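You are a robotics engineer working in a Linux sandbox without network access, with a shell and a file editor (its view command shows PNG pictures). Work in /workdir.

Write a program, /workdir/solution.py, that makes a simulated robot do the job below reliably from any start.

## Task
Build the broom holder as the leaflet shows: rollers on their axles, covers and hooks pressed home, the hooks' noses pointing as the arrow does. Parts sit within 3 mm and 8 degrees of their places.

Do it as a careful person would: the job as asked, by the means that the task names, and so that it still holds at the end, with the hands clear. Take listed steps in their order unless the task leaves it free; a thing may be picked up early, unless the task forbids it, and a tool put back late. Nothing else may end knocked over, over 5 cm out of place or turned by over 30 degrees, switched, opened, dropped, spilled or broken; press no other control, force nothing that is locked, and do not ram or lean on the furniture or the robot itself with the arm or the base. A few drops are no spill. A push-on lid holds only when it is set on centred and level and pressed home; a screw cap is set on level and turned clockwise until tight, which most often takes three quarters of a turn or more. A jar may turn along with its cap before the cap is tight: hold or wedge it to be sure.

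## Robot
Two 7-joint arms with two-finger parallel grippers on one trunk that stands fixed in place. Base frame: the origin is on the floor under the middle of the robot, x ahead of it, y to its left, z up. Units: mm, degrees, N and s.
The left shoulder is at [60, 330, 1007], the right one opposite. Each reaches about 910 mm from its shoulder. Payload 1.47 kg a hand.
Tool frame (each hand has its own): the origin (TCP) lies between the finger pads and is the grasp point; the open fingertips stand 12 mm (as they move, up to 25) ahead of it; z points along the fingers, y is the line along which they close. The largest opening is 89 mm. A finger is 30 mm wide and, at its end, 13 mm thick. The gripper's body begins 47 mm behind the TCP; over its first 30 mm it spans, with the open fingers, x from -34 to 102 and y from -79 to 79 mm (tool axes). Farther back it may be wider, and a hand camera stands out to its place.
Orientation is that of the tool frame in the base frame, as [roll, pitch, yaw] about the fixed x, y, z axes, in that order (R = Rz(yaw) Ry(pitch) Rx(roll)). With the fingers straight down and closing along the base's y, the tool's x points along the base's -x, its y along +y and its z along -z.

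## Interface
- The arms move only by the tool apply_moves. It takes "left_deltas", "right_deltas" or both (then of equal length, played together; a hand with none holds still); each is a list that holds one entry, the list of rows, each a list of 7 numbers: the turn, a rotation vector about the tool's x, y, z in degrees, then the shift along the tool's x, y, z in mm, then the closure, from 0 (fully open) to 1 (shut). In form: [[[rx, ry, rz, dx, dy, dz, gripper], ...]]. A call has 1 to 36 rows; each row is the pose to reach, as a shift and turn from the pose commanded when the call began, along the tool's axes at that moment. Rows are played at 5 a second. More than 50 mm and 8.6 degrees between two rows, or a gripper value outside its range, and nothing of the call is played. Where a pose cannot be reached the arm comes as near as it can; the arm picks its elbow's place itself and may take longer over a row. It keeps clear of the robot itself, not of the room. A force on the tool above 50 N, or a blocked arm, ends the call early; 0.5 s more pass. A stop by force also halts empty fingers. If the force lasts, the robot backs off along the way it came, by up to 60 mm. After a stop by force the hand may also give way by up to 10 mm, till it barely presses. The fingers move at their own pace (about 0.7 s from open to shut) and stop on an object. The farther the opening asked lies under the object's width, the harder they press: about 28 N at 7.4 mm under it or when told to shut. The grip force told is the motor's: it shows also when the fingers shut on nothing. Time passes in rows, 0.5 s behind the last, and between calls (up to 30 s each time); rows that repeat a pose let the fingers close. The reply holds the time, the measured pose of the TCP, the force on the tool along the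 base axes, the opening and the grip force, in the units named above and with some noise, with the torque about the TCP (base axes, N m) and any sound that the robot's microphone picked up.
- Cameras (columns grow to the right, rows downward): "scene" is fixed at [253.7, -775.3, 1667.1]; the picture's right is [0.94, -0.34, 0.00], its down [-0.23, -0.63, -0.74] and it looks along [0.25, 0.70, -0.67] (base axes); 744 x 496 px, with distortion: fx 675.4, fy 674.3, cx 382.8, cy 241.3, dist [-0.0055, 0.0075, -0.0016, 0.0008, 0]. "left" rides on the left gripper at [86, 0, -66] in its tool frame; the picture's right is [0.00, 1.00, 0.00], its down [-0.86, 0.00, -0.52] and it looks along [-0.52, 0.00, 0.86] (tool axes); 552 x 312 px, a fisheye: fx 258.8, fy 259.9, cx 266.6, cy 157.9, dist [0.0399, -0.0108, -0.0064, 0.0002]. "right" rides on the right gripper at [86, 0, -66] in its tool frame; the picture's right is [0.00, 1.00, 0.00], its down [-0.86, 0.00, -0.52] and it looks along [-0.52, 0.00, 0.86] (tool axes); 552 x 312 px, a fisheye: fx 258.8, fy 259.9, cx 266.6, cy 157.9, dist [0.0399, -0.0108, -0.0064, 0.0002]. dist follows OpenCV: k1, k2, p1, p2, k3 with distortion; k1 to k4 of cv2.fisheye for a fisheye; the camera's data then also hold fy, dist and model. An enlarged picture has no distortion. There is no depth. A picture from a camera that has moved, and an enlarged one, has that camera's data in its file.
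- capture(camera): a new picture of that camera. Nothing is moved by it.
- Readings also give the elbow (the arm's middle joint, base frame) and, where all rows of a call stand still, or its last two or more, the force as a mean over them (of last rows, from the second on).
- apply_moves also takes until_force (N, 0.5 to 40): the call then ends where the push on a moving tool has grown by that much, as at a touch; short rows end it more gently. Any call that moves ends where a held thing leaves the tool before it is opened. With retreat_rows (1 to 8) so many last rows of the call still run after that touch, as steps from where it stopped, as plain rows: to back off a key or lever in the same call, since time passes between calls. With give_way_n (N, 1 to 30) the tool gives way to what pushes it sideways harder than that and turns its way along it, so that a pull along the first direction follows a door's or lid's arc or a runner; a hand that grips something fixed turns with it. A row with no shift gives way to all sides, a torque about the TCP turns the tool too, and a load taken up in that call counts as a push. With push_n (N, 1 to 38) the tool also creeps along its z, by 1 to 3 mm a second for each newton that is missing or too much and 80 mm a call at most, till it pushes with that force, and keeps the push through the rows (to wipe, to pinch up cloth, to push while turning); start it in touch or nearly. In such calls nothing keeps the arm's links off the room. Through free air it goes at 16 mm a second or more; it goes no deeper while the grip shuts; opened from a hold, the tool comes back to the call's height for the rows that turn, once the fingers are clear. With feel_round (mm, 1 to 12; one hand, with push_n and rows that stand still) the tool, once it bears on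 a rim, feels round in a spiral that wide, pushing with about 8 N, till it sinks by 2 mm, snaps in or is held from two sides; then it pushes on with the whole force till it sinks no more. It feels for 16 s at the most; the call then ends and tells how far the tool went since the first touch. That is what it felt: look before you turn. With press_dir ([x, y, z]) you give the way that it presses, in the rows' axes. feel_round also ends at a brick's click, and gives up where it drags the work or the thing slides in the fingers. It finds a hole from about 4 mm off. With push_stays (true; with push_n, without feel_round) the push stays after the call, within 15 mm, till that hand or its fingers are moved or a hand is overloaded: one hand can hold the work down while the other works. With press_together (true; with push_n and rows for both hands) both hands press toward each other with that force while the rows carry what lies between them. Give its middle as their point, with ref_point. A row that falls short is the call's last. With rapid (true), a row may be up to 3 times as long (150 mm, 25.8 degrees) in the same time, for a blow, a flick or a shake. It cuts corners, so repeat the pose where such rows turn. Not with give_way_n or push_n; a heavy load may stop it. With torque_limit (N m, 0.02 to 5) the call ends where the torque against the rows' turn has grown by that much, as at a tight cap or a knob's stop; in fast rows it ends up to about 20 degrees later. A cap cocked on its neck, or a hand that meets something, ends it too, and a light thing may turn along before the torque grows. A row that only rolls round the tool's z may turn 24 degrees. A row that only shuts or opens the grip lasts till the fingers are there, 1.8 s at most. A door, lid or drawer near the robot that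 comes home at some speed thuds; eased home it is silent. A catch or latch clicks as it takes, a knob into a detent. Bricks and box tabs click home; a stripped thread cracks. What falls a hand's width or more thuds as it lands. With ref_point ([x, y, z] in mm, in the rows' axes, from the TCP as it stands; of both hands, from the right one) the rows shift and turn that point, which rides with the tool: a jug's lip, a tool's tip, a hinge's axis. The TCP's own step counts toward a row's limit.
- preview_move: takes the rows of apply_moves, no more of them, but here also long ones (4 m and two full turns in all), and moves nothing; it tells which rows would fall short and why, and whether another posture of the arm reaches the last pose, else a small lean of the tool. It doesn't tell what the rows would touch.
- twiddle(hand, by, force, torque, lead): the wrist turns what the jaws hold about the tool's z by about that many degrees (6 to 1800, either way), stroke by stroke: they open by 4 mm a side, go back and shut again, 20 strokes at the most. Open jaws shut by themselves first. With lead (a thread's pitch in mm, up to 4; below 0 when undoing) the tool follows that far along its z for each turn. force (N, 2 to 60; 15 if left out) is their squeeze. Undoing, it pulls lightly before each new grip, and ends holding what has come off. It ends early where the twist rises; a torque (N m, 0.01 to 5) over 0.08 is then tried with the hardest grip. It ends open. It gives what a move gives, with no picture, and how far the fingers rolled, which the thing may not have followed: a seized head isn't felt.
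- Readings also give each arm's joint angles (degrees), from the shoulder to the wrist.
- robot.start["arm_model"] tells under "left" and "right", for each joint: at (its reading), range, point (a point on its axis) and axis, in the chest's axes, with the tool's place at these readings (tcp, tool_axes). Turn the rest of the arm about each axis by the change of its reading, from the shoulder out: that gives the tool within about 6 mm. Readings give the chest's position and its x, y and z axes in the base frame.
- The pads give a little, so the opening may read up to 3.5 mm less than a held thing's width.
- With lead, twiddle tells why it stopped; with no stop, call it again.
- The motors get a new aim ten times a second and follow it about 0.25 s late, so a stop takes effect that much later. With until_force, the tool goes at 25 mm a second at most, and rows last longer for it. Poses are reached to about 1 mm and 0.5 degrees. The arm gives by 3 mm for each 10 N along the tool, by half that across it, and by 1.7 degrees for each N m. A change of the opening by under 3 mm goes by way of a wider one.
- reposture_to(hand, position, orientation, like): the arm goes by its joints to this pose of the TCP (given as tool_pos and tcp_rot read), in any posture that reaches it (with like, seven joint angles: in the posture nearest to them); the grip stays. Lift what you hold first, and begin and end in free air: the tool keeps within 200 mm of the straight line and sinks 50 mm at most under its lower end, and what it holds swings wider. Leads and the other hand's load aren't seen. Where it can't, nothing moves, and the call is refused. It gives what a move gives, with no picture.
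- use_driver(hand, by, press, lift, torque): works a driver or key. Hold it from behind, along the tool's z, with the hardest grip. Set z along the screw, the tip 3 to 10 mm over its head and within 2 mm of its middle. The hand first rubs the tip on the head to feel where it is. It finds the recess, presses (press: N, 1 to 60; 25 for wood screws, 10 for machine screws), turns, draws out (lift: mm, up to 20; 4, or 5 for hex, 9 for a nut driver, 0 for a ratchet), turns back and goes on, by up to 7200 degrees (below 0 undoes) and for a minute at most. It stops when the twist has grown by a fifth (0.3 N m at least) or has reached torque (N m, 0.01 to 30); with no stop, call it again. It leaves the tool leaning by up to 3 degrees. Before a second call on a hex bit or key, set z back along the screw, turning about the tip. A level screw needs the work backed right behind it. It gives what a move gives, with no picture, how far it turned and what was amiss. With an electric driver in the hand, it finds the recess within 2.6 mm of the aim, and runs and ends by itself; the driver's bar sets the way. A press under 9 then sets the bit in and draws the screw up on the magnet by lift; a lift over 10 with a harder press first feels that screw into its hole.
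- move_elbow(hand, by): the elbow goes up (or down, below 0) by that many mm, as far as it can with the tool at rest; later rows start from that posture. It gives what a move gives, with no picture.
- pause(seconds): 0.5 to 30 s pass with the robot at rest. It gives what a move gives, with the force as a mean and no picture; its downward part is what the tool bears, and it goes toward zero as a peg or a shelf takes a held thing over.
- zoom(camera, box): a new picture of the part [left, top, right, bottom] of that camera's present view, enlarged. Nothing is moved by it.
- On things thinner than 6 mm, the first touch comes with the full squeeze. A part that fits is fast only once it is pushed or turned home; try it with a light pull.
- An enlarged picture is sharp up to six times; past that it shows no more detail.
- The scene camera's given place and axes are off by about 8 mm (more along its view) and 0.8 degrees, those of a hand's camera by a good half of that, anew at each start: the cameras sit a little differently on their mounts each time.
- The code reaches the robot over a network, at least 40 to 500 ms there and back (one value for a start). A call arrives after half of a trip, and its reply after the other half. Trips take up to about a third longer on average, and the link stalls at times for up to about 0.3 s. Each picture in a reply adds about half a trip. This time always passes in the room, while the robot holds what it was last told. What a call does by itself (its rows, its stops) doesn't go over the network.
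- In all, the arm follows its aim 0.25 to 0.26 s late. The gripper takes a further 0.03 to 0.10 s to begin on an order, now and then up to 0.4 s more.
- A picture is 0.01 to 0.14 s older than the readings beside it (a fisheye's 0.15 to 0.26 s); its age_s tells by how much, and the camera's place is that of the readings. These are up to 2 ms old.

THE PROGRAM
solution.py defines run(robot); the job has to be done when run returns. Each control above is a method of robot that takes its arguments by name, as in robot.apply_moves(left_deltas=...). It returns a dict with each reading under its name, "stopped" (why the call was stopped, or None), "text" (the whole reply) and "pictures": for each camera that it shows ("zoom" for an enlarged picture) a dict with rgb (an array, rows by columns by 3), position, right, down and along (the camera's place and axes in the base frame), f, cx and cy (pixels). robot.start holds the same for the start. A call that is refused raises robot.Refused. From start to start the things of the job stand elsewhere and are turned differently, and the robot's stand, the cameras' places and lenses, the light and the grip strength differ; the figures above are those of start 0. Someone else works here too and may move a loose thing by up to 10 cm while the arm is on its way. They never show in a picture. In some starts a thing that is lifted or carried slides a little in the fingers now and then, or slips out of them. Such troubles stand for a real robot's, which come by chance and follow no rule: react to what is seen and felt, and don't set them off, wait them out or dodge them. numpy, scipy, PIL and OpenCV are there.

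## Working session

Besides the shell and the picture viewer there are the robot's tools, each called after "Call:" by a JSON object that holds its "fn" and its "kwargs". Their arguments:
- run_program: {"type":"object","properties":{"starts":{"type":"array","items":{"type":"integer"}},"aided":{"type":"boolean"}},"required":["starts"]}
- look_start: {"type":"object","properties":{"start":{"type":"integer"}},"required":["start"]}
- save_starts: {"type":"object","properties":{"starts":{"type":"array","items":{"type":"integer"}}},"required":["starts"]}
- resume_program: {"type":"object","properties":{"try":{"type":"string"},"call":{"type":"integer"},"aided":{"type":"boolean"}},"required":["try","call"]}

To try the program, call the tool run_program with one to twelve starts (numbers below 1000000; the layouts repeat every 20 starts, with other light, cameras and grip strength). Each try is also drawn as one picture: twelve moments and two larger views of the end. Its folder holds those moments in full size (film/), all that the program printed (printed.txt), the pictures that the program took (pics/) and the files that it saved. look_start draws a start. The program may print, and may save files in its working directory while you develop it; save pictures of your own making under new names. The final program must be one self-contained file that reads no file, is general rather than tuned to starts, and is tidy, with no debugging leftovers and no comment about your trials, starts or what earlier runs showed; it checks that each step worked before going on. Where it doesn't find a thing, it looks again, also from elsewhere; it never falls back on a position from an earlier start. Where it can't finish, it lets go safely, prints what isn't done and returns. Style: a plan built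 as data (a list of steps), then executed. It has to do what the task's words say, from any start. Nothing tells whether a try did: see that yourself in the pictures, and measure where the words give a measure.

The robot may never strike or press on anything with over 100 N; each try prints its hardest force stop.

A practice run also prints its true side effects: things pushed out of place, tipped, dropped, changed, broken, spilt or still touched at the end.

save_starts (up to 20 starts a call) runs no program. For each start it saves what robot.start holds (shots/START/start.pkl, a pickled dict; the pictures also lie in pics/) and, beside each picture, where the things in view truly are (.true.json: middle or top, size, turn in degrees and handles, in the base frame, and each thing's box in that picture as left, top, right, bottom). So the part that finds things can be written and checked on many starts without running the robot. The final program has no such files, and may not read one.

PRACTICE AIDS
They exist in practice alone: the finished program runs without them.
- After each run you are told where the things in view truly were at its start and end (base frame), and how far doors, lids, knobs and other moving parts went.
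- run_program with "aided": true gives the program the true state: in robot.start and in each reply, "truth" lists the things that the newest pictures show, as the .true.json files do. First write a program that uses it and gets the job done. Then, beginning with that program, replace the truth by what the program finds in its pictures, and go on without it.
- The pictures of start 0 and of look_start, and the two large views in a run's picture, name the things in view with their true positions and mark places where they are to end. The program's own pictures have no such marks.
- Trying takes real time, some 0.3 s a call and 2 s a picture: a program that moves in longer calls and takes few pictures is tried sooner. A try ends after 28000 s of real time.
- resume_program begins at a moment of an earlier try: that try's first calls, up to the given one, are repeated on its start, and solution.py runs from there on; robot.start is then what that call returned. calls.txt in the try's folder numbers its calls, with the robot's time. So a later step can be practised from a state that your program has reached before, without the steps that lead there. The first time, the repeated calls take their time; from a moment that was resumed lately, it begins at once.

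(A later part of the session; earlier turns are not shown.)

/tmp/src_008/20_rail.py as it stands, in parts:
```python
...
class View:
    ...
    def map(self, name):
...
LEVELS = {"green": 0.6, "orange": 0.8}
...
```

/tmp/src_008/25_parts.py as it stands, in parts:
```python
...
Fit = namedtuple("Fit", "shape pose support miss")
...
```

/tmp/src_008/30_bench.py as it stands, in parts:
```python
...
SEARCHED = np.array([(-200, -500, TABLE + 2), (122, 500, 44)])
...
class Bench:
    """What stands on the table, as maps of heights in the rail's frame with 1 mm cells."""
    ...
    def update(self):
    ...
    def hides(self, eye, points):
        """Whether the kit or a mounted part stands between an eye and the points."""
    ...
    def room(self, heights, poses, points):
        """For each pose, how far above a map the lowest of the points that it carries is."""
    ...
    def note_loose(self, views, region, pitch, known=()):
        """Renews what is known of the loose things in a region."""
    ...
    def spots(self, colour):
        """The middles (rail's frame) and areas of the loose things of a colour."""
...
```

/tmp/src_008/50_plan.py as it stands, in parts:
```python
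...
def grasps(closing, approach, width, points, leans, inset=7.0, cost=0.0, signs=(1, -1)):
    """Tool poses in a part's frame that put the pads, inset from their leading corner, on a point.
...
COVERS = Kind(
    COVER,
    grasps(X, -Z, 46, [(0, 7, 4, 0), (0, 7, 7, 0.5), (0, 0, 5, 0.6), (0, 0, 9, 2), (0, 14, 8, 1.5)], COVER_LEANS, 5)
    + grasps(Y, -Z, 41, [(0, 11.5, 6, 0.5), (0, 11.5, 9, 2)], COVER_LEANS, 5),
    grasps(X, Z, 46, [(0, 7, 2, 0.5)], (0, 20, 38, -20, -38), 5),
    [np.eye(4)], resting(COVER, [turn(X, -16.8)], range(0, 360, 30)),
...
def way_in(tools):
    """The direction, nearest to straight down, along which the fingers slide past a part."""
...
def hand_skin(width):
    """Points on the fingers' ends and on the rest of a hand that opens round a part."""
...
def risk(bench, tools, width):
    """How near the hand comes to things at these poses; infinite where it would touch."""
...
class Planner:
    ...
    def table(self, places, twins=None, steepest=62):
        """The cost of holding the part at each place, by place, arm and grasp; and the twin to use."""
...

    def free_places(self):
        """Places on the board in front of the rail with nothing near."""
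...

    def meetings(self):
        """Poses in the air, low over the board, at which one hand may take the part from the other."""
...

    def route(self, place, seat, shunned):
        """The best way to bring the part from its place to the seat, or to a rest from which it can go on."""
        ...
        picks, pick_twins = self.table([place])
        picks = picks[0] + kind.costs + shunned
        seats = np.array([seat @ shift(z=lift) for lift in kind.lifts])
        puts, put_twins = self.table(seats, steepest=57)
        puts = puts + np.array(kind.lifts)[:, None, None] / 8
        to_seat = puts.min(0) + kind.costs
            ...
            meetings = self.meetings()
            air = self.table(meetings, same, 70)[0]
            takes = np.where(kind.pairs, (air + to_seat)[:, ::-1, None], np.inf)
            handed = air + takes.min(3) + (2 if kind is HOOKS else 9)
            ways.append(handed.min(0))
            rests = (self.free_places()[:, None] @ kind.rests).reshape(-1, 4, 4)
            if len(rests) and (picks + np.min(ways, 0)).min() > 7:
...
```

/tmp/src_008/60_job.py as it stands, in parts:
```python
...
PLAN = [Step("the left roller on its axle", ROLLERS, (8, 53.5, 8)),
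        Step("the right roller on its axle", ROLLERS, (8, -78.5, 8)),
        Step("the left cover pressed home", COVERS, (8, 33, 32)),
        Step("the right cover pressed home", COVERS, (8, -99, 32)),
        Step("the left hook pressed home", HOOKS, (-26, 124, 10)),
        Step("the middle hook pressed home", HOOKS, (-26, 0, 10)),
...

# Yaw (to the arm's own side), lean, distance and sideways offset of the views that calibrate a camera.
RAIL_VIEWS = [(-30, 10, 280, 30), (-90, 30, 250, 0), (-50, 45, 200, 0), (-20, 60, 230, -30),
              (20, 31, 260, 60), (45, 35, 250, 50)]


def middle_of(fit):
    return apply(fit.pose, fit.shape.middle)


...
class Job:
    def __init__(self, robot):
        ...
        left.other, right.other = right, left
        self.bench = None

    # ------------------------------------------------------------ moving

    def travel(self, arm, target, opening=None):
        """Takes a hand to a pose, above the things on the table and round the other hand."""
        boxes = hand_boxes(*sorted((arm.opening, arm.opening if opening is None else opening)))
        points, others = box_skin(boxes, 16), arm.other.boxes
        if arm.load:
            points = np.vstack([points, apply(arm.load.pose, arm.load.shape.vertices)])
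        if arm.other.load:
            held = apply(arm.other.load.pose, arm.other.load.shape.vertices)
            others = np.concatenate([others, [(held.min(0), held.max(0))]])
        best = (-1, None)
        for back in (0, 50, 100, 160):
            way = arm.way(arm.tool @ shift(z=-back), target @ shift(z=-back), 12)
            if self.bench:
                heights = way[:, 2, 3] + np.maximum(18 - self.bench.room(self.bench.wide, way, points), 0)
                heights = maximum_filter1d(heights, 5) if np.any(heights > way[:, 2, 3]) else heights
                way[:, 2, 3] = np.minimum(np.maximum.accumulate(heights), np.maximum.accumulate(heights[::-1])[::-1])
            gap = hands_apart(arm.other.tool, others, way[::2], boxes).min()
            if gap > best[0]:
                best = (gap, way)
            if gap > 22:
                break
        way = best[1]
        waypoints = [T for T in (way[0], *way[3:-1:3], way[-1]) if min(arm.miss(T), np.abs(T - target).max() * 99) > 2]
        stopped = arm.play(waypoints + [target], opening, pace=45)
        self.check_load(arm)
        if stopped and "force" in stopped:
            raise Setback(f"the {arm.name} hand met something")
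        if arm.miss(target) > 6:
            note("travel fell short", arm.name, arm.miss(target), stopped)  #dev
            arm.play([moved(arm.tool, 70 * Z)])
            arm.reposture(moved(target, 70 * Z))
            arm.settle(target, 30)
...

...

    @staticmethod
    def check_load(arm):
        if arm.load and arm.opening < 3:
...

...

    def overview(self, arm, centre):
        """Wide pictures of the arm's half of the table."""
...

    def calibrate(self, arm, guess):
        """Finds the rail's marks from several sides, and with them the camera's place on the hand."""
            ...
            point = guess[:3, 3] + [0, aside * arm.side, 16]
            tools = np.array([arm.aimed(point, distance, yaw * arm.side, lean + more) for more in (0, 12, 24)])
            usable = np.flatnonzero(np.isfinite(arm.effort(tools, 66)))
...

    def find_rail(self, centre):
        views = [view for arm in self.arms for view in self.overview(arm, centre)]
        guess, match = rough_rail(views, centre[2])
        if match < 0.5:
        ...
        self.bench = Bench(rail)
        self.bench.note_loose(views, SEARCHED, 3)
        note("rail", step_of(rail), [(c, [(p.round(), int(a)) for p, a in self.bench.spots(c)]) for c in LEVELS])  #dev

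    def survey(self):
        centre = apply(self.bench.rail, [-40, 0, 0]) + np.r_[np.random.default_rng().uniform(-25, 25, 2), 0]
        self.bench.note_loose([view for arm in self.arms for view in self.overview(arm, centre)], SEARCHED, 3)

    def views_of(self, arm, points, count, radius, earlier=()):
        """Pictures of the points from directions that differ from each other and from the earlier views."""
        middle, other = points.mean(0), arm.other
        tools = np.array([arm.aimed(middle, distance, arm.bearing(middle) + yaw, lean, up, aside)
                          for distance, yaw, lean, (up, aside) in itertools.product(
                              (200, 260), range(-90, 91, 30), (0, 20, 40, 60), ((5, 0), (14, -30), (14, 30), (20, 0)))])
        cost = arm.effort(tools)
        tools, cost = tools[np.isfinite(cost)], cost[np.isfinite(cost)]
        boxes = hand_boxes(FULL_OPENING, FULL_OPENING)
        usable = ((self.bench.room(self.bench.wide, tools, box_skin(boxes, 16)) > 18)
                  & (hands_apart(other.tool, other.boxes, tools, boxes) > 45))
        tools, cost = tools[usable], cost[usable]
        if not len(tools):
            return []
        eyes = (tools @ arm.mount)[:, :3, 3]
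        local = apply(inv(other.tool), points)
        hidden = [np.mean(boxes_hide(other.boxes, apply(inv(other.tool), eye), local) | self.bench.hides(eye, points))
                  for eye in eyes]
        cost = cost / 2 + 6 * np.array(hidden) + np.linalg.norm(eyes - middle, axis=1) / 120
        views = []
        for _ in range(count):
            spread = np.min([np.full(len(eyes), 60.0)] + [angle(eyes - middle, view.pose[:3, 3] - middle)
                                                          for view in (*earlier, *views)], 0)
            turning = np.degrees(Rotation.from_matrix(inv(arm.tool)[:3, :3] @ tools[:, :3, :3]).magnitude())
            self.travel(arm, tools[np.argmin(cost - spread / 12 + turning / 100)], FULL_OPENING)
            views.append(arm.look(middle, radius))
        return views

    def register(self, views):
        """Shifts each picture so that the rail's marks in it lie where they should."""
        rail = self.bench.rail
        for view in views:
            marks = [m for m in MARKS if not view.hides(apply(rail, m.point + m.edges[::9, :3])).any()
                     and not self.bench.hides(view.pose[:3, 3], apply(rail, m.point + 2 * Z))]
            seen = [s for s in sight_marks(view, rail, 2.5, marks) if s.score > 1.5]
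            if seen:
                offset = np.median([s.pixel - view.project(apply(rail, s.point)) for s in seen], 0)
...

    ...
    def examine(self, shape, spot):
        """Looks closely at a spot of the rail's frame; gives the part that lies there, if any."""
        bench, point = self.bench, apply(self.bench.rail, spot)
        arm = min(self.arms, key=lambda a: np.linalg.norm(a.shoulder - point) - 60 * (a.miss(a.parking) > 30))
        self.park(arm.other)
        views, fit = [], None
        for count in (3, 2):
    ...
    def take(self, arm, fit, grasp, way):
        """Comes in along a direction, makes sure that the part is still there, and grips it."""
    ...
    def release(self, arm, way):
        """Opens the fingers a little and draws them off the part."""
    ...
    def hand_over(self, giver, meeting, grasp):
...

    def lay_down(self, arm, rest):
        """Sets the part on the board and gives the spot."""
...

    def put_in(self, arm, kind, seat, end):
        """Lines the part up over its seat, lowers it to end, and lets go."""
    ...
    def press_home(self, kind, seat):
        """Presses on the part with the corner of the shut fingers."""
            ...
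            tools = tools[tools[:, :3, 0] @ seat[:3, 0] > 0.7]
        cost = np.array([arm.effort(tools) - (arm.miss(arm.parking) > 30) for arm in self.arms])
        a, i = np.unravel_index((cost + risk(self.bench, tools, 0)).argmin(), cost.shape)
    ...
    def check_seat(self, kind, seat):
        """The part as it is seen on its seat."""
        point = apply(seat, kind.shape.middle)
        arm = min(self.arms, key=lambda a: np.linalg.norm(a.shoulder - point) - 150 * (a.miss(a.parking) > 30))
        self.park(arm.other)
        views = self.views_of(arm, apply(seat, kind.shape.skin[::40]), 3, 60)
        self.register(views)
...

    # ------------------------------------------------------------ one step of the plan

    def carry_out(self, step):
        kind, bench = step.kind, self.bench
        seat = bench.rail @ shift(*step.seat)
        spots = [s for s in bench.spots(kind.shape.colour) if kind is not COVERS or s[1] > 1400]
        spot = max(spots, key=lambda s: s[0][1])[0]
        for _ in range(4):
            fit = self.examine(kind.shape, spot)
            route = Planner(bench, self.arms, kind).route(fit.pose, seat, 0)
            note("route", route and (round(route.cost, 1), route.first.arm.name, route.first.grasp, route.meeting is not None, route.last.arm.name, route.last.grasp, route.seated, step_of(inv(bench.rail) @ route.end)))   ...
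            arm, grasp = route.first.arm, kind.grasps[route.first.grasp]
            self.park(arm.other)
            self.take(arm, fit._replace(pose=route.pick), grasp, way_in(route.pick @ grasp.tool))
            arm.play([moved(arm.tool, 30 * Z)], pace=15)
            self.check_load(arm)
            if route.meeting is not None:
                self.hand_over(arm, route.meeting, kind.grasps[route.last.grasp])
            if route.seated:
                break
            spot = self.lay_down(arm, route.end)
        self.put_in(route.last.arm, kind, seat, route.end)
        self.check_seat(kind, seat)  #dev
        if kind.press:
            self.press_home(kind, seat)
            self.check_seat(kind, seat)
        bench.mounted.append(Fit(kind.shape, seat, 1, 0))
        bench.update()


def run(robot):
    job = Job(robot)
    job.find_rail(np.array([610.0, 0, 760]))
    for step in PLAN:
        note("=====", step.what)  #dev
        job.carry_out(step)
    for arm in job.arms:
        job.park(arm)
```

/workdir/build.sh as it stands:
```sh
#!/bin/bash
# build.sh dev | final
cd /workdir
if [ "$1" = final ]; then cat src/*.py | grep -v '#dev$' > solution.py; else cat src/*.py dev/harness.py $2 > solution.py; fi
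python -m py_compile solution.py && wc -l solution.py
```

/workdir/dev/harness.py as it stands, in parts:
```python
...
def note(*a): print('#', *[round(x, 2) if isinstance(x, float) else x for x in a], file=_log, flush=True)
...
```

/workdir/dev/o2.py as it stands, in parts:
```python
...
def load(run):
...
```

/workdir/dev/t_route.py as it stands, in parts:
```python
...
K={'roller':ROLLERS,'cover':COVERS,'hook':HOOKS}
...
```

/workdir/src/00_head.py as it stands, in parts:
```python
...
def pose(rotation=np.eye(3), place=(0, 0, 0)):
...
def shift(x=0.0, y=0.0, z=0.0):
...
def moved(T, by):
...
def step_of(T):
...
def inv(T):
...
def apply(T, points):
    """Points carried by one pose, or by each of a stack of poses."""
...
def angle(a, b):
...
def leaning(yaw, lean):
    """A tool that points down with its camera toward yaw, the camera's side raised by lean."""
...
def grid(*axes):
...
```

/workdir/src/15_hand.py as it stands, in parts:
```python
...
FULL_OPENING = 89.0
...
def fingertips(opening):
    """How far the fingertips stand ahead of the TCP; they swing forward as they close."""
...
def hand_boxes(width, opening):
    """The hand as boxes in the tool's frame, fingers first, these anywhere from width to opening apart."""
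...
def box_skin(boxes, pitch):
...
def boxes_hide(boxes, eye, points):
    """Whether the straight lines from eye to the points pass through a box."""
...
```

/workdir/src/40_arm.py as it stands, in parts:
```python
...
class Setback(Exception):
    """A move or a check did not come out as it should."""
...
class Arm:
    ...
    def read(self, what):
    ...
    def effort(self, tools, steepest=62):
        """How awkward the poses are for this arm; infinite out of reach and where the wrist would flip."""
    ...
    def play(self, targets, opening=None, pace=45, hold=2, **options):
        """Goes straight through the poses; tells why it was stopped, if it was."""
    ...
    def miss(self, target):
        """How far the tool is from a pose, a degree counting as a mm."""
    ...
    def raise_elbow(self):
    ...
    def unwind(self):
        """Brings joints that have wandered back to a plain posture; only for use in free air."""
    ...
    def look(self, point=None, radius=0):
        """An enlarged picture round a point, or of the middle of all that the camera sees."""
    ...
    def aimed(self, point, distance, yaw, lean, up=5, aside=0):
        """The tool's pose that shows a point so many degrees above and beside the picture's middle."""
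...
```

```bash
cd /workdir && python - <<'E'
p='src/60_job.py'; s=open(p).read()
def between(a,b,new):
    global s
    i=s.index(a); j=s.index(b,i) if b else len(s); s=s[:i]+new+s[j:]
between('# Yaw (to the arm','def middle_of','''# Yaw (to the arm's own side), lean, distance and sideways offset of the views that calibrate a camera.
RAIL_VIEWS = [(-30, 10, 280, 30), (-100, 25, 250, 0), (-60, 35, 200, 0), (-20, 35, 230, -30),
              (20, 15, 260, 60), (55, 35, 250, 50)]
ATTEMPTS = 7


''')
between('    def travel(self','    @staticmethod\n    def check_load','''    def travel(self, arm, target, opening=None):
        """Takes a hand to a pose, above the things on the table and round the other arm."""
        boxes = np.concatenate([hand_boxes(*sorted((arm.opening, arm.opening if opening is None else opening))),
                                arm.boxes[-1:]])
        points, best = box_skin(boxes, 16), (-np.inf, None)
        for back, aside in ((0, 0), (50, 0), (90, 50), (110, 130), (110, 220)):
            way = arm.way(*[moved(T @ shift(z=-back), aside * arm.side * Y) for T in (arm.tool, target)], 12)
            if self.bench:
                heights = way[:, 2, 3] + np.maximum(18 - self.bench.room(self.bench.wide, way, points), 0)
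                heights = maximum_filter1d(heights, 5) if np.any(heights > way[:, 2, 3]) else heights
                way[:, 2, 3] = np.minimum(np.maximum.accumulate(heights), np.maximum.accumulate(heights[::-1])[::-1])
            gap = arm.gap(way[::2], boxes).min()
            if gap > best[0]:
                best = (gap, way)
            if gap > 22:
                break
        way = best[1]
        waypoints = [T for T in (way[0], *way[3:-1:3], way[-1]) if min(arm.miss(T), np.abs(T - target).max() * 99) > 2]
        stopped = arm.play(waypoints + [target], opening)
        self.check_load(arm)
        if stopped or arm.miss(target) > 8:
            note("travel fell short", arm.name, arm.miss(target), stopped, best[0])  #dev
            raise Setback(f"the {arm.name} hand does not get through")
        arm.raise_elbow()

    def park(self, arm):
        if not arm.parked:
            self.travel(arm, arm.parking, None if arm.load else FULL_OPENING)
            arm.unwind()

''')
between('    def overview(self','    def calibrate(self','''    def overview(self, arm, centre, offsets):
        """Wide pictures of the table from above its near edge."""
        self.park(arm.other)
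        views = []
        for y in offsets:
            self.travel(arm, arm.aimed(centre + [0, y * arm.side, 0], 420, 0, 42, 15), FULL_OPENING)
            views.append(arm.look())
        return views

''')
s=s.replace('for more in (0, 12, 24)])','for more in (0, -12, 12, 24)])')
s=s.replace('views = [view for arm in self.arms for view in self.overview(arm, centre)]\n        guess','views = self.overview(self.arms[1], centre, (140, 0))\n        guess')
s=s.replace('''        self.bench.note_loose(views, SEARCHED, 3)
        note("rail", step_of(rail), [(c, [(p.round(), int(a)) for p, a in self.bench.spots(c)]) for c in LEVELS])  #dev
''','''        note("rail", step_of(rail))  #dev
''')
between('    def survey(self','    def register(self','''    def survey(self):
        """Finds where loose parts lie; no two surveys look from quite the same places."""
        centre = apply(self.bench.rail, [-40, 0, 0]) + np.r_[self.chance.uniform(-20, 20, 2), 0]
        views = [view for arm in sorted(self.arms, key=lambda arm: arm.parked)
                 for view in self.overview(arm, centre, (70, 230, 390))]
        self.bench.note_loose(views, SEARCHED, 3)
        note("survey", [(c, [(*p.round()[:2], int(a)) for p, a in self.bench.spots(c)]) for c in LEVELS])  #dev

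    def views_of(self, arm, points, count, radius, earlier=()):
        """Pictures of the points from directions that differ from each other and from the earlier views."""
        middle, other = points.mean(0), arm.other
        tools = np.array([arm.aimed(middle, distance, arm.bearing(middle) + yaw, lean, up, aside)
                          for distance, yaw, lean, (up, aside) in itertools.product(
                              (200, 260), range(-120, 121, 30), (-20, 0, 20, 40, 55),
                              ((5, 0), (14, -30), (14, 30), (20, 0)))])
        cost, boxes = arm.effort(tools), hand_boxes(FULL_OPENING, FULL_OPENING)
        tools, cost = tools[np.isfinite(cost)], cost[np.isfinite(cost)]
        usable = (self.bench.room(self.bench.wide, tools, box_skin(boxes, 16)) > 18) & (arm.gap(tools, boxes) > 40)
        tools, cost = tools[usable], cost[usable]
        if not len(tools):
            return []
        eyes = (tools @ arm.mount)[:, :3, 3]
        local, screen = apply(inv(other.tool), points), hand_boxes(other.opening, other.opening)
        hidden = [np.mean(boxes_hide(screen, apply(inv(other.tool), eye), local) | self.bench.hides(eye, points))
                  for eye in eyes]
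        cost = cost / 2 + 6 * np.array(hidden) + np.linalg.norm(eyes - middle, axis=1) / 120
        cost += self.chance.uniform(0, 0.2, len(cost))
        views = []
        for _ in range(count):
            spread = np.min([np.full(len(eyes), 60.0)] + [angle(eyes - middle, view.pose[:3, 3] - middle)
                                                          for view in (*earlier, *views)], 0)
            turning = np.degrees(Rotation.from_matrix(inv(arm.tool)[:3, :3] @ tools[:, :3, :3]).magnitude())
            best = np.argmin(cost - spread / 12 + turning / 120)
            cost[best] = np.inf
            with contextlib.suppress(Setback):
                self.travel(arm, tools[best], FULL_OPENING)
                views.append(arm.look(middle, radius))
        return views

    def nearest(self, point, preference):
        """The arm that is best placed to look at a point, with the other one out of its way."""
        arm = min(self.arms, key=lambda a: np.linalg.norm(a.shoulder - point) + preference * a.parked)
        self.park(arm.other)
        return arm

''')
s=s.replace('''        arm = min(self.arms, key=lambda a: np.linalg.norm(a.shoulder - point) - 60 * (a.miss(a.parking) > 30))
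        self.park(arm.other)
        views, fit = [], None''','''        arm, views, fit = self.nearest(point, 60), [], None''')
s=s.replace('''        arm = min(self.arms, key=lambda a: np.linalg.norm(a.shoulder - point) - 150 * (a.miss(a.parking) > 30))
        self.park(arm.other)
        views = self.views_of(arm, apply(seat''','''        views = self.views_of(self.nearest(point, 100), apply(seat''')
s=s.replace("self.bench = None\n","self.bench, self.chance = None, np.random.default_rng(0)\n")
s=s.replace("arm.effort(tools) - (arm.miss(arm.parking) > 30) for","arm.effort(tools) + arm.parked for")
between('    def lay_down(self','    def put_in(self','''    def lay_down(self, arm, tool):
        """Lowers the hand to a pose at which the part meets the board, lets go, and gives the part's spot."""
        self.travel(arm, moved(tool, 20 * Z))
        arm.play([moved(tool, -6 * Z)], pace=3, until_force=3)
        spot = apply(inv(self.bench.rail) @ arm.tool @ arm.load.pose, arm.load.shape.middle)
        self.release(arm, way_in(arm.tool))
        return spot

    def set_aside(self, arm):
        """Puts what the hand holds on a free place of the board."""
        held = apply(arm.load.pose, arm.load.shape.vertices)
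        lowest = np.r_[held.mean(0)[:2], max(held[:, 2].max(), fingertips(arm.opening) + 3)]
        tools = np.array([moved(leaning(yaw, 0), place[:3, 3]) @ shift(*-lowest)
                          for place in self.bench.free_places() for yaw in range(-90, 91, 30)])
        self.lay_down(arm, tools[np.argmin(arm.effort(tools) + risk(self.bench, tools, 46))])

''')
between('    # ------------------------------------------------------------ one step',None,'''    # ------------------------------------------------------------ one step of the plan

    def find_part(self, kind, seat, failures):
        """A loose part of a kind and the route for it; places and grasps that have failed come last."""
        bench, goal = self.bench, apply(inv(self.bench.rail), seat[:3, 3])

        def failed_at(spot):
            return [hold for place, hold in failures if np.linalg.norm((place - spot)[:2]) < 30]

        def rank(entry):
            spot, area = entry
            small = area < (1400 if kind is COVERS else 350)
            return 900 * small + 500 * len(failed_at(spot)) - spot[1] * np.sign(goal[1] + 1)

        for spot, _ in sorted(bench.spots(kind.shape.colour), key=rank)[:3]:
            fit = self.examine(kind.shape, spot)
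            route = fit and Planner(bench, self.arms, kind).route(fit.pose, seat, failed_at(spot))
            note("route", route and (round(route.cost, 1), route.first.arm.name, route.first.grasp, route.meeting is not None, route.last.arm.name, route.last.grasp, route.seated, step_of(inv(bench.rail) @ route.end)))  #dev
            if route:
                return spot, fit, route
            if fit:
                bench.note_part(fit)
            failures.append((spot, None))
        raise Setback(f"no {kind.shape.name} is found that can be picked")

    def bring(self, kind, seat, failures):
        """Takes a loose part to its seat, if need be by way of a rest on the board."""
        for _ in range(3):
            spot, fit, route = self.find_part(kind, seat, failures)
            failures.append((spot, route.first))
            arm, grasp = route.first.arm, kind.grasps[route.first.grasp]
            self.park(arm.other)
            self.take(arm, fit._replace(pose=route.pick), grasp, way_in(route.pick @ grasp.tool))
            arm.play([moved(arm.tool, 30 * Z)], pace=15)
            self.check_load(arm)
            if route.meeting is not None:
                self.hand_over(arm, route.meeting, kind.grasps[route.last.grasp])
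            if route.seated:
                return self.put_in(route.last.arm, kind, seat, route.end)
            self.lay_down(arm, route.end @ inv(arm.load.pose))
            self.bench.note_part(fit._replace(pose=route.end))
        raise Setback("the part does not come to lie well")

    def recover(self):
        """Empties the hands, takes them out of the way and looks at the table anew."""
        for arm in sorted(self.arms, key=lambda arm: bool(arm.load)):
            arm.play([moved(arm.tool, 40 * Z) @ shift(z=-20)], pace=15)
            if arm.load and arm.opening > 3:
                self.set_aside(arm)
            arm.load = None
            self.park(arm)
        self.survey()

    def carry_out(self, step):
        """Does one step of the plan and tells whether it is seen to be done."""
        kind, bench = step.kind, self.bench
        seat, failures = bench.rail @ shift(*step.seat), []
        for attempt in range(ATTEMPTS):
            try:
                if attempt:
                    self.recover()
                self.bring(kind, seat, failures)
                fit = self.check_seat(kind, seat)
                if kind.press and fit.support > 0.5:
                    self.press_home(kind, seat)
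                    fit = self.check_seat(kind, seat)
                if fit.support < 0.5:
                    raise Setback("the part is not on its seat")
                bench.mounted.append(Fit(kind.shape, seat, 1, 0))
                bench.update()
                return True
            except Setback as setback:
                note("SETBACK", setback)  #dev
                print(f"{step.what}: {setback}")
        return False


def run(robot):
    job = Job(robot)
    job.find_rail(np.array([640.0, 0, 762]))
    job.survey()
    for step in PLAN:
        note("=====", step.what)  #dev
        if not job.carry_out(step):
            print("not done:", step.what)
    for arm in job.arms:
        job.park(arm)
''')
s=s.replace('ATTEMPTS = 7','ATTEMPTS = 2')
open(p,'w').write(s)

p='src/50_plan.py'; s=open(p).read()
i=s.index('    def free_places(self'); j=s.index('    def meetings(self')
fp=s[i:j]; s=s[:i]+s[j:]
s=s.replace('self.free_places()','self.bench.free_places()')
s=s.replace('''    def route(self, place, seat, shunned):''','''    def route(self, place, seat, failed):''')
s=s.replace('''        picks = picks[0] + kind.costs + shunned
''','''        picks = picks[0] + kind.costs
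        for hold in filter(None, failed):
            picks[self.arms.index(hold.arm), hold.grasp] += 3
''')
s=s.replace('''            air = self.table(meetings, same, 70)[0]
''','''            outward = -(meetings[:, None] @ kind.tools)[:, None, :, 1, 2] * [[arm.side] for arm in self.arms]
            air = np.where(outward > 0.2, self.table(meetings, same, 70)[0], np.inf)
''')
open(p,'w').write(s)
p='src/30_bench.py'; s=open(p).read()
s+='''

    def note_part(self, fit):
        """Counts a part among the loose things."""
        colour = fit.shape.colour
        self.loose[colour] = np.vstack([self.loose[colour], apply(inv(self.rail) @ fit.pose, fit.shape.skin)])
        self.update()

    def free_places(self):
        """Places on the board in front of the rail with as little as may be near them."""
        poses = np.array([self.rail @ shift(-100, y) for y in range(-300, 301, 20)])
        free = [self.room(self.tight, poses, grid(np.arange(-40, 41, 4.0), np.arange(-r, r + 1, 4.0), [0])) > -1
                for r in (56, 44, 32)]
        chosen = []
        for i in np.argsort(np.abs(np.linspace(-0.3, 0.3, len(poses))) - np.sum(free, 0)):
            if (free[2][i] or not chosen) and all(abs(i - j) > 3 for j in chosen):
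                chosen.append(i)
        return poses[chosen[:5]]
'''
s=s.replace('150]\n\n\n    def note_part','150]\n\n    def note_part')
open(p,'w').write(s)
E
./build.sh dev; tail -30 src/30_bench.py | head -12; cat dev/t_route.py dev/t_plan.py; ls /tmp/f0* /tmp/f9* dev/*.pkl
```

```text
1514 solution.py
            cells = cells[self.height_over(self.kit, cells) > 1]
            outside = np.any((old[:, :2] < region[0, :2]) | (old[:, :2] > region[1, :2]), axis=1)
            self.loose[colour] = np.vstack([old[outside], cells])
        self.update()

    def spots(self, colour):
        """The middles (rail's frame) and areas of the loose things of a colour."""
        points = self.loose[colour]
        cells = tuple(np.round(points[:, :2] - self.CORNER).astype(int).T)
        plan = np.zeros(self.SIZE, np.uint8)
        plan[cells] = 1
        _, labels, stats, _ = cv2.connectedComponentsWithStats(cv2.dilate(plan, np.ones((5, 5))))
exec(open('/workdir/dev/o2.py').read())
st=pickle.load(open('/workdir/shots/0/start.pkl','rb'))
class R: start=st
job=Job(R); cal=pickle.load(open('/workdir/dev/cal006.pkl','rb')); F=pickle.load(open('/tmp/f0','rb'))+pickle.load(open('/tmp/f9','rb'))
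K={'roller':ROLLERS,'cover':COVERS,'hook':HOOKS}
print({k:len(v.grasps) for k,v in K.items()})
for s in [int(a) for a in sys.argv[1:]]:
    B=Bench(cal[s,'left'][0]); fs=sorted([f for f in F if f[0]==s],key=lambda f:(list(K).index(f[1]),-f[3][1,3]))
    for i,(f,step) in enumerate(zip(fs,PLAN)):
        B.loose['green']=np.vstack([np.zeros((0,3))]+[apply(inv(B.rail)@g[3],K[g[1]].shape.skin) for g in fs[i+1:]]); B.update()
        seat=B.rail@shift(*step.seat); t=time.time(); r=Planner(B,job.arms,step.kind).route(f[3],seat,0)
        print(s,f[1],apply(inv(B.rail)@f[3],step.kind.shape.middle).round(),f[5]['tilt'],r and (round(float(r.cost),1),r.first.arm.name,int(r.first.grasp),'HAND' if r.meeting is not None else '',r.last.arm.name,int(r.last.grasp),'seat' if r.seated else 'REST',apply(inv(B.rail),r.end[:3,3]).round().tolist()),round(time.time()-t,1))
        B.mounted.append(Fit(step.kind.shape,seat,1,0))
t0=__import__('time').time(); exec(open('/workdir/dev/o2.py').read()); print('load',time.time()-t0)
cal=pickle.load(open('/workdir/dev/cal006.pkl','rb')); ims=[]; out=[]
for s in [int(a) for a in sys.argv[1:]]:
    V,arms,truth=load(f'006_start{s}')
    for h in arms: arms[h].mount=cal[s,h][1]
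    B=Bench(cal[s,'left'][0])
    for shape in [x for x in (ROLLER,COVER,HOOK) if x.name in os.environ.get('K','roller cover hook')]:
        for i,t in enumerate([t for t in truth if shape.name==t['name'].split()[-1]]):
            ks=[k for k in V if k[:4] in('roll','cove','hook') and np.linalg.norm(V[k].project(t['centre'])-276)<60]; ks=[k for k in ks if k.startswith(shape.name)]; vs=[V[k] for k in ks]
            if not vs: continue
            t0=time.time(); c=np.array(t['centre'])+[3,-4,0]
            masks=[soft_mask(v,shape.colour,c) for v in vs]
            G=guesses(shape,vs,masks,c,756,10); t1=time.time()-t0
            fits=[refine(shape,T,vs) for T in G]
            if shape is COVER: fits+=[refine(shape,f.pose@shift(z=5)@turn(Y,180)@shift(z=-5),vs) for f in fits[:1]]; fits=[f for f in fits if f.pose[2,2]>0]
            fits.sort(key=lambda f:-f.support); f=fits[0]
            low=B.height_over(B.kit,apply(inv(B.rail)@f.pose,shape.vertices)).min()
            print(s,shape.name,len(vs),[round(float(x.support),2) for x in fits],round(f.miss,2),apply(f.pose,shape.middle)-t['centre'],'tilt',round(float(angle(f.pose[:3,2],Z))),t['tilt'],'low',round(low,1),round(time.time()-t0,1))
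            out.append((s,shape.name,ks,f.pose,f.support,t)); ims+=[draw(vs[0],[f],size=130),draw(vs[-1],[f],size=130)]
pickle.dump(out,open(f'/workdir/dev/fits{sys.argv[1]}.pkl','wb')); mont(ims,f'/tmp/a{sys.argv[1]}.png',12)
/tmp/f0
/tmp/f9
dev/cal006.pkl
dev/fits0.pkl
dev/fits9.pkl
```

```bash
cd /workdir && cp /tmp/f0 /tmp/f9 dev/ && sed -i 's/route(f\[3\],seat,0)/route(f[3],seat,[])/; s#/tmp/f0#/workdir/dev/f0#; s#/tmp/f9#/workdir/dev/f9#' dev/t_route.py && python - <<'E'
import pickle
F=pickle.load(open('/workdir/dev/f0','rb'))+pickle.load(open('/workdir/dev/f9','rb'))
print(sorted({f[0] for f in F}))
E
(python dev/t_route.py 0 2 3 6 7 8 > /tmp/r1.txt 2>&1 &  python dev/t_route.py 9 12 13 15 16 17 > /tmp/r2.txt 2>&1; wait); cat /tmp/r1.txt /tmp/r2.txt | tr -d "',"
```

```text
[0, 2, 3, 6, 7, 8, 9, 12, 13, 15, 17, 18]
{roller: 31 cover: 108 hook: 112}
0 roller [-146.  328.   11.] 0 (2.9 left 5  left 5 seat [8.0 54.0 17.0]) 0.2
0 roller [ -3. 181.  11.] 0 (4.0 left 14  left 14 seat [8.0 -78.0 17.0]) 0.2
0 cover [-103.  402.   -5.] 17 None 7.6
0 cover [ 56. 230.   5.] 12 (5.4 left 51  left 51 seat [8.0 -99.0 32.0]) 4.1
0 hook [ -90. -221.    7.] 92 (7.2 right 64 HAND left 18 seat [-26.0 124.0 10.0]) 9.8
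0 hook [  35. -230.    7.] 92 (11.1 right 97  right 97 REST [-124.0 -7.0 8.0]) 4.7
0 hook [  38. -273.    7.] 92 (5.8 right 64 HAND left 5 seat [-26.0 -124.0 10.0]) 4.2
2 roller [-66. 175.  11.] 0 (3.1 left 5  left 5 seat [8.0 54.0 17.0]) 0.2
2 roller [ 81. 140.   3.] 32 (5.1 left 4  left 4 seat [8.0 -78.0 20.0]) 1.3
2 cover [-151.  345.    6.] 12 (1.3 left 5  left 5 seat [8.0 33.0 35.0]) 0.0
2 cover [102. 233.   3.] 34 None 4.3
2 hook [-154.  -21.    7.] 91 (6.8 right 79 HAND left 14 seat [-26.0 124.0 10.0]) 3.8
2 hook [ -77. -186.    8.] 92 (5.7 left 79 HAND right 16 seat [-26.0 0.0 10.0]) 3.1
2 hook [  47. -295.    8.] 92 (7.5 right 70 HAND left 4 seat [-26.0 -124.0 10.0]) 3.3
3 roller [-117.  355.   12.] 0 (2.4 left 5  left 5 seat [8.0 54.0 17.0]) 0.2
3 roller [-104.   63.   11.] 0 (2.5 right 2  right 2 seat [8.0 -78.0 17.0]) 0.2
3 cover [  3. 385.  -0.] 28 (3.3 left 86  left 86 seat [8.0 33.0 35.0]) 0.0
3 cover [-87. 252.   7.] 17 (2.8 left 35  left 35 seat [8.0 -99.0 35.0]) 0.0
3 hook [-128. -123.    7.] 92 (5.0 left 79 HAND right 17 seat [-26.0 124.0 10.0]) 3.2
3 hook [ -65. -126.    9.] 98 (12.1 right 93  right 93 REST [-122.0 -148.0 8.0]) 5.2
3 hook [  15. -354.    7.] 92 None 5.3
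6 roller [ 18. 173.  11.] 0 (3.9 left 10  left 10 seat [8.0 54.0 17.0]) 0.2
6 roller [-144.  -35.   11.] 0 (2.2 right 6  right 6 seat [8.0 -78.0 17.0]) 0.3
6 cover [ 94. 214.  -6.] 17 None 5.0
6 cover [-116.   54.    6.] 17 (1.5 right 1  right 1 seat [8.0 -99.0 32.0]) 0.1
6 hook [-148. -121.    7.] 92 (5.8 left 79 HAND right 16 seat [-26.0 124.0 10.0]) 3.9
6 hook [ -65. -161.    7.] 92 (6.9 right 79 HAND left 4 seat [-26.0 0.0 10.0]) 3.5
6 hook [ -55. -358.    8.] 92 (7.9 right 74 HAND left 13 seat [-26.0 -124.0 10.0]) 3.8
7 roller [ -1. 397.  -1.] 0 (2.6 left 5  left 5 seat [8.0 53.0 17.0]) 0.2
7 roller [ 80. 216.   0.] 90 None 2.0
7 cover [-111.  398.   -6.] 17 (2.6 left 14  left 14 seat [8.0 33.0 35.0]) 0.0
7 cover [-84. 234.   6.] 17 (2.3 left 11  left 11 seat [8.0 -99.0 32.0]) 0.1
7 hook [-129.  -10.    7.] 92 (6.4 left 64 HAND right 17 seat [-26.0 124.0 10.0]) 3.4
7 hook [-126. -277.    8.] 92 (6.3 left 79 HAND right 15 seat [-26.0 -0.0 10.0]) 3.9
7 hook [  39. -322.    7.] 92 (5.5 right 64 HAND left 4 seat [-26.0 -124.0 10.0]) 3.3
8 roller [-99. 184.  12.] 0 (2.3 right 2  right 2 seat [8.0 54.0 17.0]) 0.3
8 roller [ 83. 140.   6.] 90 (7.7 left 22  left 22 seat [8.0 -78.0 13.0]) 2.7
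8 cover [-70. 396.  -5.] 17 (6.8 left 60  left 60 REST [-94.0 70.0 9.0]) 4.9
8 cover [-154.  372.    1.] 28 (5.7 left 76  left 76 seat [8.0 -99.0 35.0]) 4.6
8 hook [-162.  -66.    4.] 68 (6.4 left 92 HAND right 23 seat [-26.0 124.0 10.0]) 4.7
8 hook [  41. -245.    6.] 92 (6.7 right 64 HAND left 4 seat [-26.0 0.0 10.0]) 4.5
8 hook [ -82. -399.   -5.] 92 (6.5 right 38 HAND left 23 seat [-26.0 -124.0 10.0]) 4.4
{roller: 31 cover: 108 hook: 112}
9 roller [-105.  385.    3.] 29 (4.8 left 10  left 10 seat [8.0 53.0 20.0]) 1.0
9 roller [-106.  276.   10.] 0 (6.7 right 11  right 11 seat [8.0 -78.0 20.0]) 0.9
9 cover [-106.  120.    5.] 17 None 6.7
9 cover [-156.  -23.    1.] 27 None 3.6
9 hook [-82. -70.   7.] 92 (8.0 left 85 HAND right 17 seat [-26.0 124.0 10.0]) 8.5
9 hook [ -71. -372.    6.] 90 (7.2 right 67 HAND left 5 seat [-26.0 -0.0 10.0]) 3.7
9 hook [  44. -386.   -2.] 53 None 3.0
12 roller [-60. 277.  11.] 0 (3.8 left 13  left 13 seat [8.0 54.0 20.0]) 0.2
12 roller [-56. 173.  11.] 0 (4.3 left 14  left 14 seat [8.0 -79.0 17.0]) 1.0
12 cover [ 55. 383.  -1.] 5 (1.9 left 44  left 44 seat [8.0 33.0 32.0]) 0.0
12 cover [ 89. 119.  -1.] 4 None 4.1
12 hook [-72. -60.   9.] 97 (8.6 left 92 HAND right 24 seat [-26.0 124.0 10.0]) 4.6
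12 hook [-110. -315.    7.] 92 (7.0 right 79  right 79 REST [-124.0 -87.0 8.0]) 3.9
12 hook [ -56. -378.   13.] 0 (0.3 right 15  right 15 seat [-26.0 -124.0 10.0]) 0.0
13 roller [-25. 388.  -2.] 0 (3.7 left 14  left 14 seat [8.0 54.0 17.0]) 0.2
13 roller [-143.  223.   11.] 0 (2.3 right 6  right 6 seat [8.0 -78.0 17.0]) 0.2
13 cover [-157.  316.    1.] 39 (3.4 right 47  right 47 seat [8.0 33.0 35.0]) 0.1
13 cover [ 50. 174.   6.] 17 (6.0 left 45  left 45 seat [8.0 -99.0 32.0]) 3.2
13 hook [-110. -126.    8.] 92 (10.4 right 97  right 97 REST [-124.0 73.0 8.0]) 3.6
13 hook [-144. -149.    7.] 92 (6.1 right 64 HAND left 4 seat [-26.0 0.0 10.0]) 3.8
13 hook [  58. -165.    7.] 92 (6.3 right 64 HAND left 6 seat [-26.0 -124.0 10.0]) 4.5
15 roller [-106.  287.   10.] 0 (5.4 left 15  left 15 seat [8.0 54.0 20.0]) 1.2
15 roller [-77. -10.  11.] 0 (4.2 right 2  right 2 seat [8.0 -79.0 17.0]) 1.1
15 cover [-150.  355.    2.] 25 None 4.4
15 cover [-131.   54.    6.] 17 (3.0 right 2  right 2 seat [8.0 -99.0 32.0]) 0.0
15 hook [ -67. -214.    7.] 92 None 3.6
15 hook [ -76. -297.    7.] 92 (6.7 right 64 HAND left 5 seat [-26.0 0.0 10.0]) 3.1
15 hook [  40. -316.    7.] 68 None 3.3
Traceback (most recent call last):
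  File "/workdir/dev/t_route.py" line 8 in <module>
    B=Bench(cal[sleft][0]); fs=sorted([f for f in F if f[0]==s]key=lambda f:(list(K).index(f[1])-f[3][13]))
            ~~~^^^^^^^^^^
KeyError: (16 left)
```

```bash
cd /workdir && cat > dev/t_why.py <<'E'
exec(open('/workdir/dev/t_route.py').read().split("for s in [int")[0])
for arg in sys.argv[1:]:
    s,n=map(int,arg.split(':'))
    B=Bench(cal[s,'left'][0]); fs=sorted([f for f in F if f[0]==s],key=lambda f:(list(K).index(f[1]),-f[3][1,3]))
    for st_ in PLAN[:n]: B.mounted.append(Fit(st_.kind.shape,B.rail@shift(*st_.seat),1,0))
    B.loose['green']=np.vstack([np.zeros((0,3))]+[apply(inv(B.rail)@g[3],K[g[1]].shape.skin) for g in fs[n+1:]]); B.update()
    f,kind=fs[n],PLAN[n].kind; seat=B.rail@shift(*PLAN[n].seat); P=Planner(B,job.arms,kind)
    tools=(f[3]@kind.twins[:,None]@kind.tools).reshape(-1,4,4); W=np.tile(kind.widths,len(kind.twins))
    e=np.array([a.effort(tools) for a in job.arms]); ok=np.isfinite(e).any(0)
    near=np.array([B.room(B.tight,t[None],hand_skin(w)[0])[0] for t,w in zip(tools,W)]); far=np.array([B.room(B.wide,t[None],hand_skin(w)[1])[0] for t,w in zip(tools,W)])
    picks=P.table([f[3]])[0][0]; puts=P.table(np.array([seat@shift(z=l) for l in kind.lifts]),steepest=57)[0].min(0)
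    print(arg,f[1],'rail',B.rail[:2,3].round(),apply(inv(B.rail)@f[3],kind.shape.middle).round(),'x',f[3][:3,0].round(2),'y',f[3][:3,1].round(2),'z',f[3][:3,2].round(2))
    print('  reach',ok.sum(),'near',(near>1).sum(),'far',(far>4).sum(),'reach&near',(ok&(near>1)).sum(),'reach&far',(ok&(far>4)).sum(),'best near',near[ok].max() if ok.any() else None,'picks',[np.flatnonzero(np.isfinite(p)).tolist() for p in picks],'puts',[int(np.isfinite(p[:kind.seating]).sum()) for p in puts])
E
python dev/t_why.py 0:2 2:3 3:6 6:2 7:1 9:2 9:3 9:6 12:3 15:2 15:4 15:6
```

```text
{'roller': 31, 'cover': 108, 'hook': 112}
0:2 cover rail [640.  20.] [-103.  402.   -5.] x [-0.06 -1.   -0.  ] y [ 0.96 -0.06 -0.28] z [ 0.28 -0.02  0.96]
  reach 53 near 0 far 84 reach&near 0 reach&far 47 best near 0.07944126180764499 picks [[], []] puts [56, 42]
2:3 cover rail [690. 120.] [102. 233.   3.] x [0.62 0.65 0.44] y [-0.54  0.76 -0.36] z [-0.57 -0.01  0.82]
  reach 28 near 0 far 32 reach&near 0 reach&far 7 best near -3.9717489098702217 picks [[], []] puts [35, 32]
3:6 hook rail [640.  69.] [  15. -354.    7.] x [ 0.91 -0.42  0.02] y [-0.03 -0.02  1.  ] z [-0.42 -0.91 -0.03]
  reach 36 near 0 far 36 reach&near 0 reach&far 36 best near -6.19430814352177 picks [[], []] puts [16, 10]
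6:2 cover rail [690. -30.] [ 94. 214.  -6.] x [-0.98 -0.2   0.01] y [ 0.19 -0.94 -0.28] z [ 0.06 -0.27  0.96]
  reach 4 near 0 far 4 reach&near 0 reach&far 2 best near -4.341726853255338 picks [[], []] puts [40, 32]
7:1 roller rail [640.  70.] [ 80. 216.   0.] x [-0.07 -0.9   0.42] y [-0.27  0.42  0.87] z [-0.96 -0.05 -0.27]
  reach 80 near 2 far 32 reach&near 0 reach&far 26 best near -7.593143751700133 picks [[], []] puts [18, 22]
9:2 cover rail [740. -31.] [-106.  120.    5.] x [-0.15 -0.99 -0.  ] y [ 0.95 -0.14 -0.27] z [ 0.27 -0.04  0.96]
  reach 47 near 66 far 81 reach&near 29 reach&far 46 best near 10.564621336735733 picks [[0, 1, 2, 3, 7, 8, 9, 10, 14, 15, 16, 17, 21, 22, 23, 24, 29, 30, 31], [2, 3, 9, 10, 16, 17, 23, 24, 30, 31, 40, 41, 47, 48, 54, 55, 61, 62, 68, 69]] puts [6, 8]
9:3 cover rail [740. -31.] [-156.  -23.    1.] x [0.88 0.19 0.43] y [-0.14  0.98 -0.15] z [-0.45  0.07  0.89]
  reach 62 near 8 far 89 reach&near 2 reach&far 57 best near 2.045284291568098 picks [[77, 91], [91]] puts [0, 24]
9:6 hook rail [740. -31.] [  44. -386.   -2.] x [ 0.2   0.56 -0.8 ] y [-0.94  0.33  0.  ] z [0.27 0.75 0.6 ]
  reach 0 near 10 far 14 reach&near 0 reach&far 0 best near None picks [[], []] puts [0, 7]
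12:3 cover rail [690.  69.] [ 89. 119.  -1.] x [-0.57  0.82  0.04] y [-0.81 -0.58  0.07] z [0.08 0.01 1.  ]
  reach 28 near 46 far 2 reach&near 10 reach&far 2 best near 8.87408602220216 picks [[], []] puts [31, 40]
15:2 cover rail [740. -31.] [-150.  355.    2.] x [ 0.9  -0.1   0.42] y [0.09 0.99 0.04] z [-0.42  0.    0.91]
  reach 22 near 10 far 94 reach&near 3 reach&far 22 best near 3.465960698362789 picks [[95, 96, 97], []] puts [6, 8]
15:4 hook rail [740. -31.] [ -67. -214.    7.] x [-0.77 -0.64  0.02] y [-0.01  0.04  1.  ] z [-0.64  0.77 -0.04]
  reach 30 near 0 far 36 reach&near 0 reach&far 30 best near 0.999434479624469 picks [[], []] puts [4, 8]
15:6 hook rail [740. -31.] [  40. -316.    7.] x [ 0.4   0.03 -0.92] y [-0.05  1.    0.01] z [0.92 0.04 0.4 ]
  reach 1 near 22 far 5 reach&near 0 reach&far 1 best near -2.2648543471428404 picks [[], []] puts [0, 8]
```

```bash
cd /workdir && python - <<'E'
import json,glob,collections,numpy as np
np.set_printoptions(suppress=True,precision=0,linewidth=200)
D=collections.defaultdict(dict)
for s in range(20):
    T=[]
    for f in glob.glob(f'shots/{s}/**/*.true.json',recursive=True):
        j=json.load(open(f)); T+= j if isinstance(j,list) else j.get('things',j.get('truth',[]))
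    if s==0: print(T[0])
    r=[t for t in T if t['name']=='holder rail']
    if not r: continue
    r=np.array(r[0]['centre'])*[1,1,0]+[0,0,762]
    for t in T:
        if t['name'].split()[-1] in('roller','cover','hook','rail','board'): continue
        c=np.array(t['centre'])-r
        D[t['name']][(s,*np.round(c/5))]=np.r_[c,t['size'],t.get('turn',t.get('yaw',0))]
for k,v in D.items():
    a=np.array(list(v.values())); print(k,len(a),'min',a.min(0),'max',a.max(0))
E
```

```text
{'name': 'orange roller', 'centre': [494.0, 348.0, 773.0], 'size': [25.0, 25.0, 22.0], 'yaw': -32.0, 'tilt': 0, 'foot_top_z': [762.0, 784.0], 'box': [291, 200, 304, 215]}
holder leaflet 6 min [ 198. -206.  121.  420.  193.  265.  -98.] max [ 229. -186.  121.  420.  193.  265.  -83.]
white post 7 min [  95.  340.   -3.   19.   19.  146. -178.] max [  95.  340.   -3.   19.   19.  146. -178.]
bell foot 4 min [ 92. 451.  19.  37.  37.  63. -91.] max [ 92. 451.  19.  37.  37.  63. -91.]
cream foot 4 min [195. 179.   0.  20.  20.  58. -69.] max [201. 218.   0.  20.  20.  58. -28.]
front white basket 2 min [235. 212.  15. 275. 175.  54. -93.] max [236. 212.  15. 275. 175.  54. -93.]
```

```bash
cd /workdir && python - <<'E'
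import json,glob,cv2,numpy as np
ims=[]
for s in (17,9):
    f=glob.glob(f'shots/{s}/**/*scene.png',recursive=True)[0]; im=cv2.imread(f)
    ims.append(cv2.resize(im[20:420,280:744],None,fx=1.5,fy=1.5,interpolation=cv2.INTER_CUBIC))
cv2.imwrite('/tmp/m.jpg',np.hstack(ims))
for s in range(20):
    T=[]
    for f in glob.glob(f'shots/{s}/**/*.true.json',recursive=True):
        j=json.load(open(f)); T+= j if isinstance(j,list) else j.get('things',[])
    r=[t for t in T if t['name']=='holder rail']; l=[t for t in T if 'leaflet' in t['name']]
    if r and l: print(s,np.array(l[0]['centre'])-r[0]['centre'],l[0]['yaw'],l[0].get('tilt'),l[0]['foot_top_z'],end=' | ')
E
```

```text
3 [ 198. -204.  105.] -87.0 0 [750.0, 1015.0] | 7 [ 212. -200.  105.] -98.0 0 [750.0, 1015.0] | 10 [ 211. -206.  105.] -83.0 0 [750.0, 1015.0] | 13 [ 203. -186.  105.] -87.0 0 [750.0, 1015.0] | 14 [ 202. -192.  105.] -92.0 0 [750.0, 1015.0] | 16 [ 229. -188.  105.] -88.0 0 [750.0, 1015.0] | 
```

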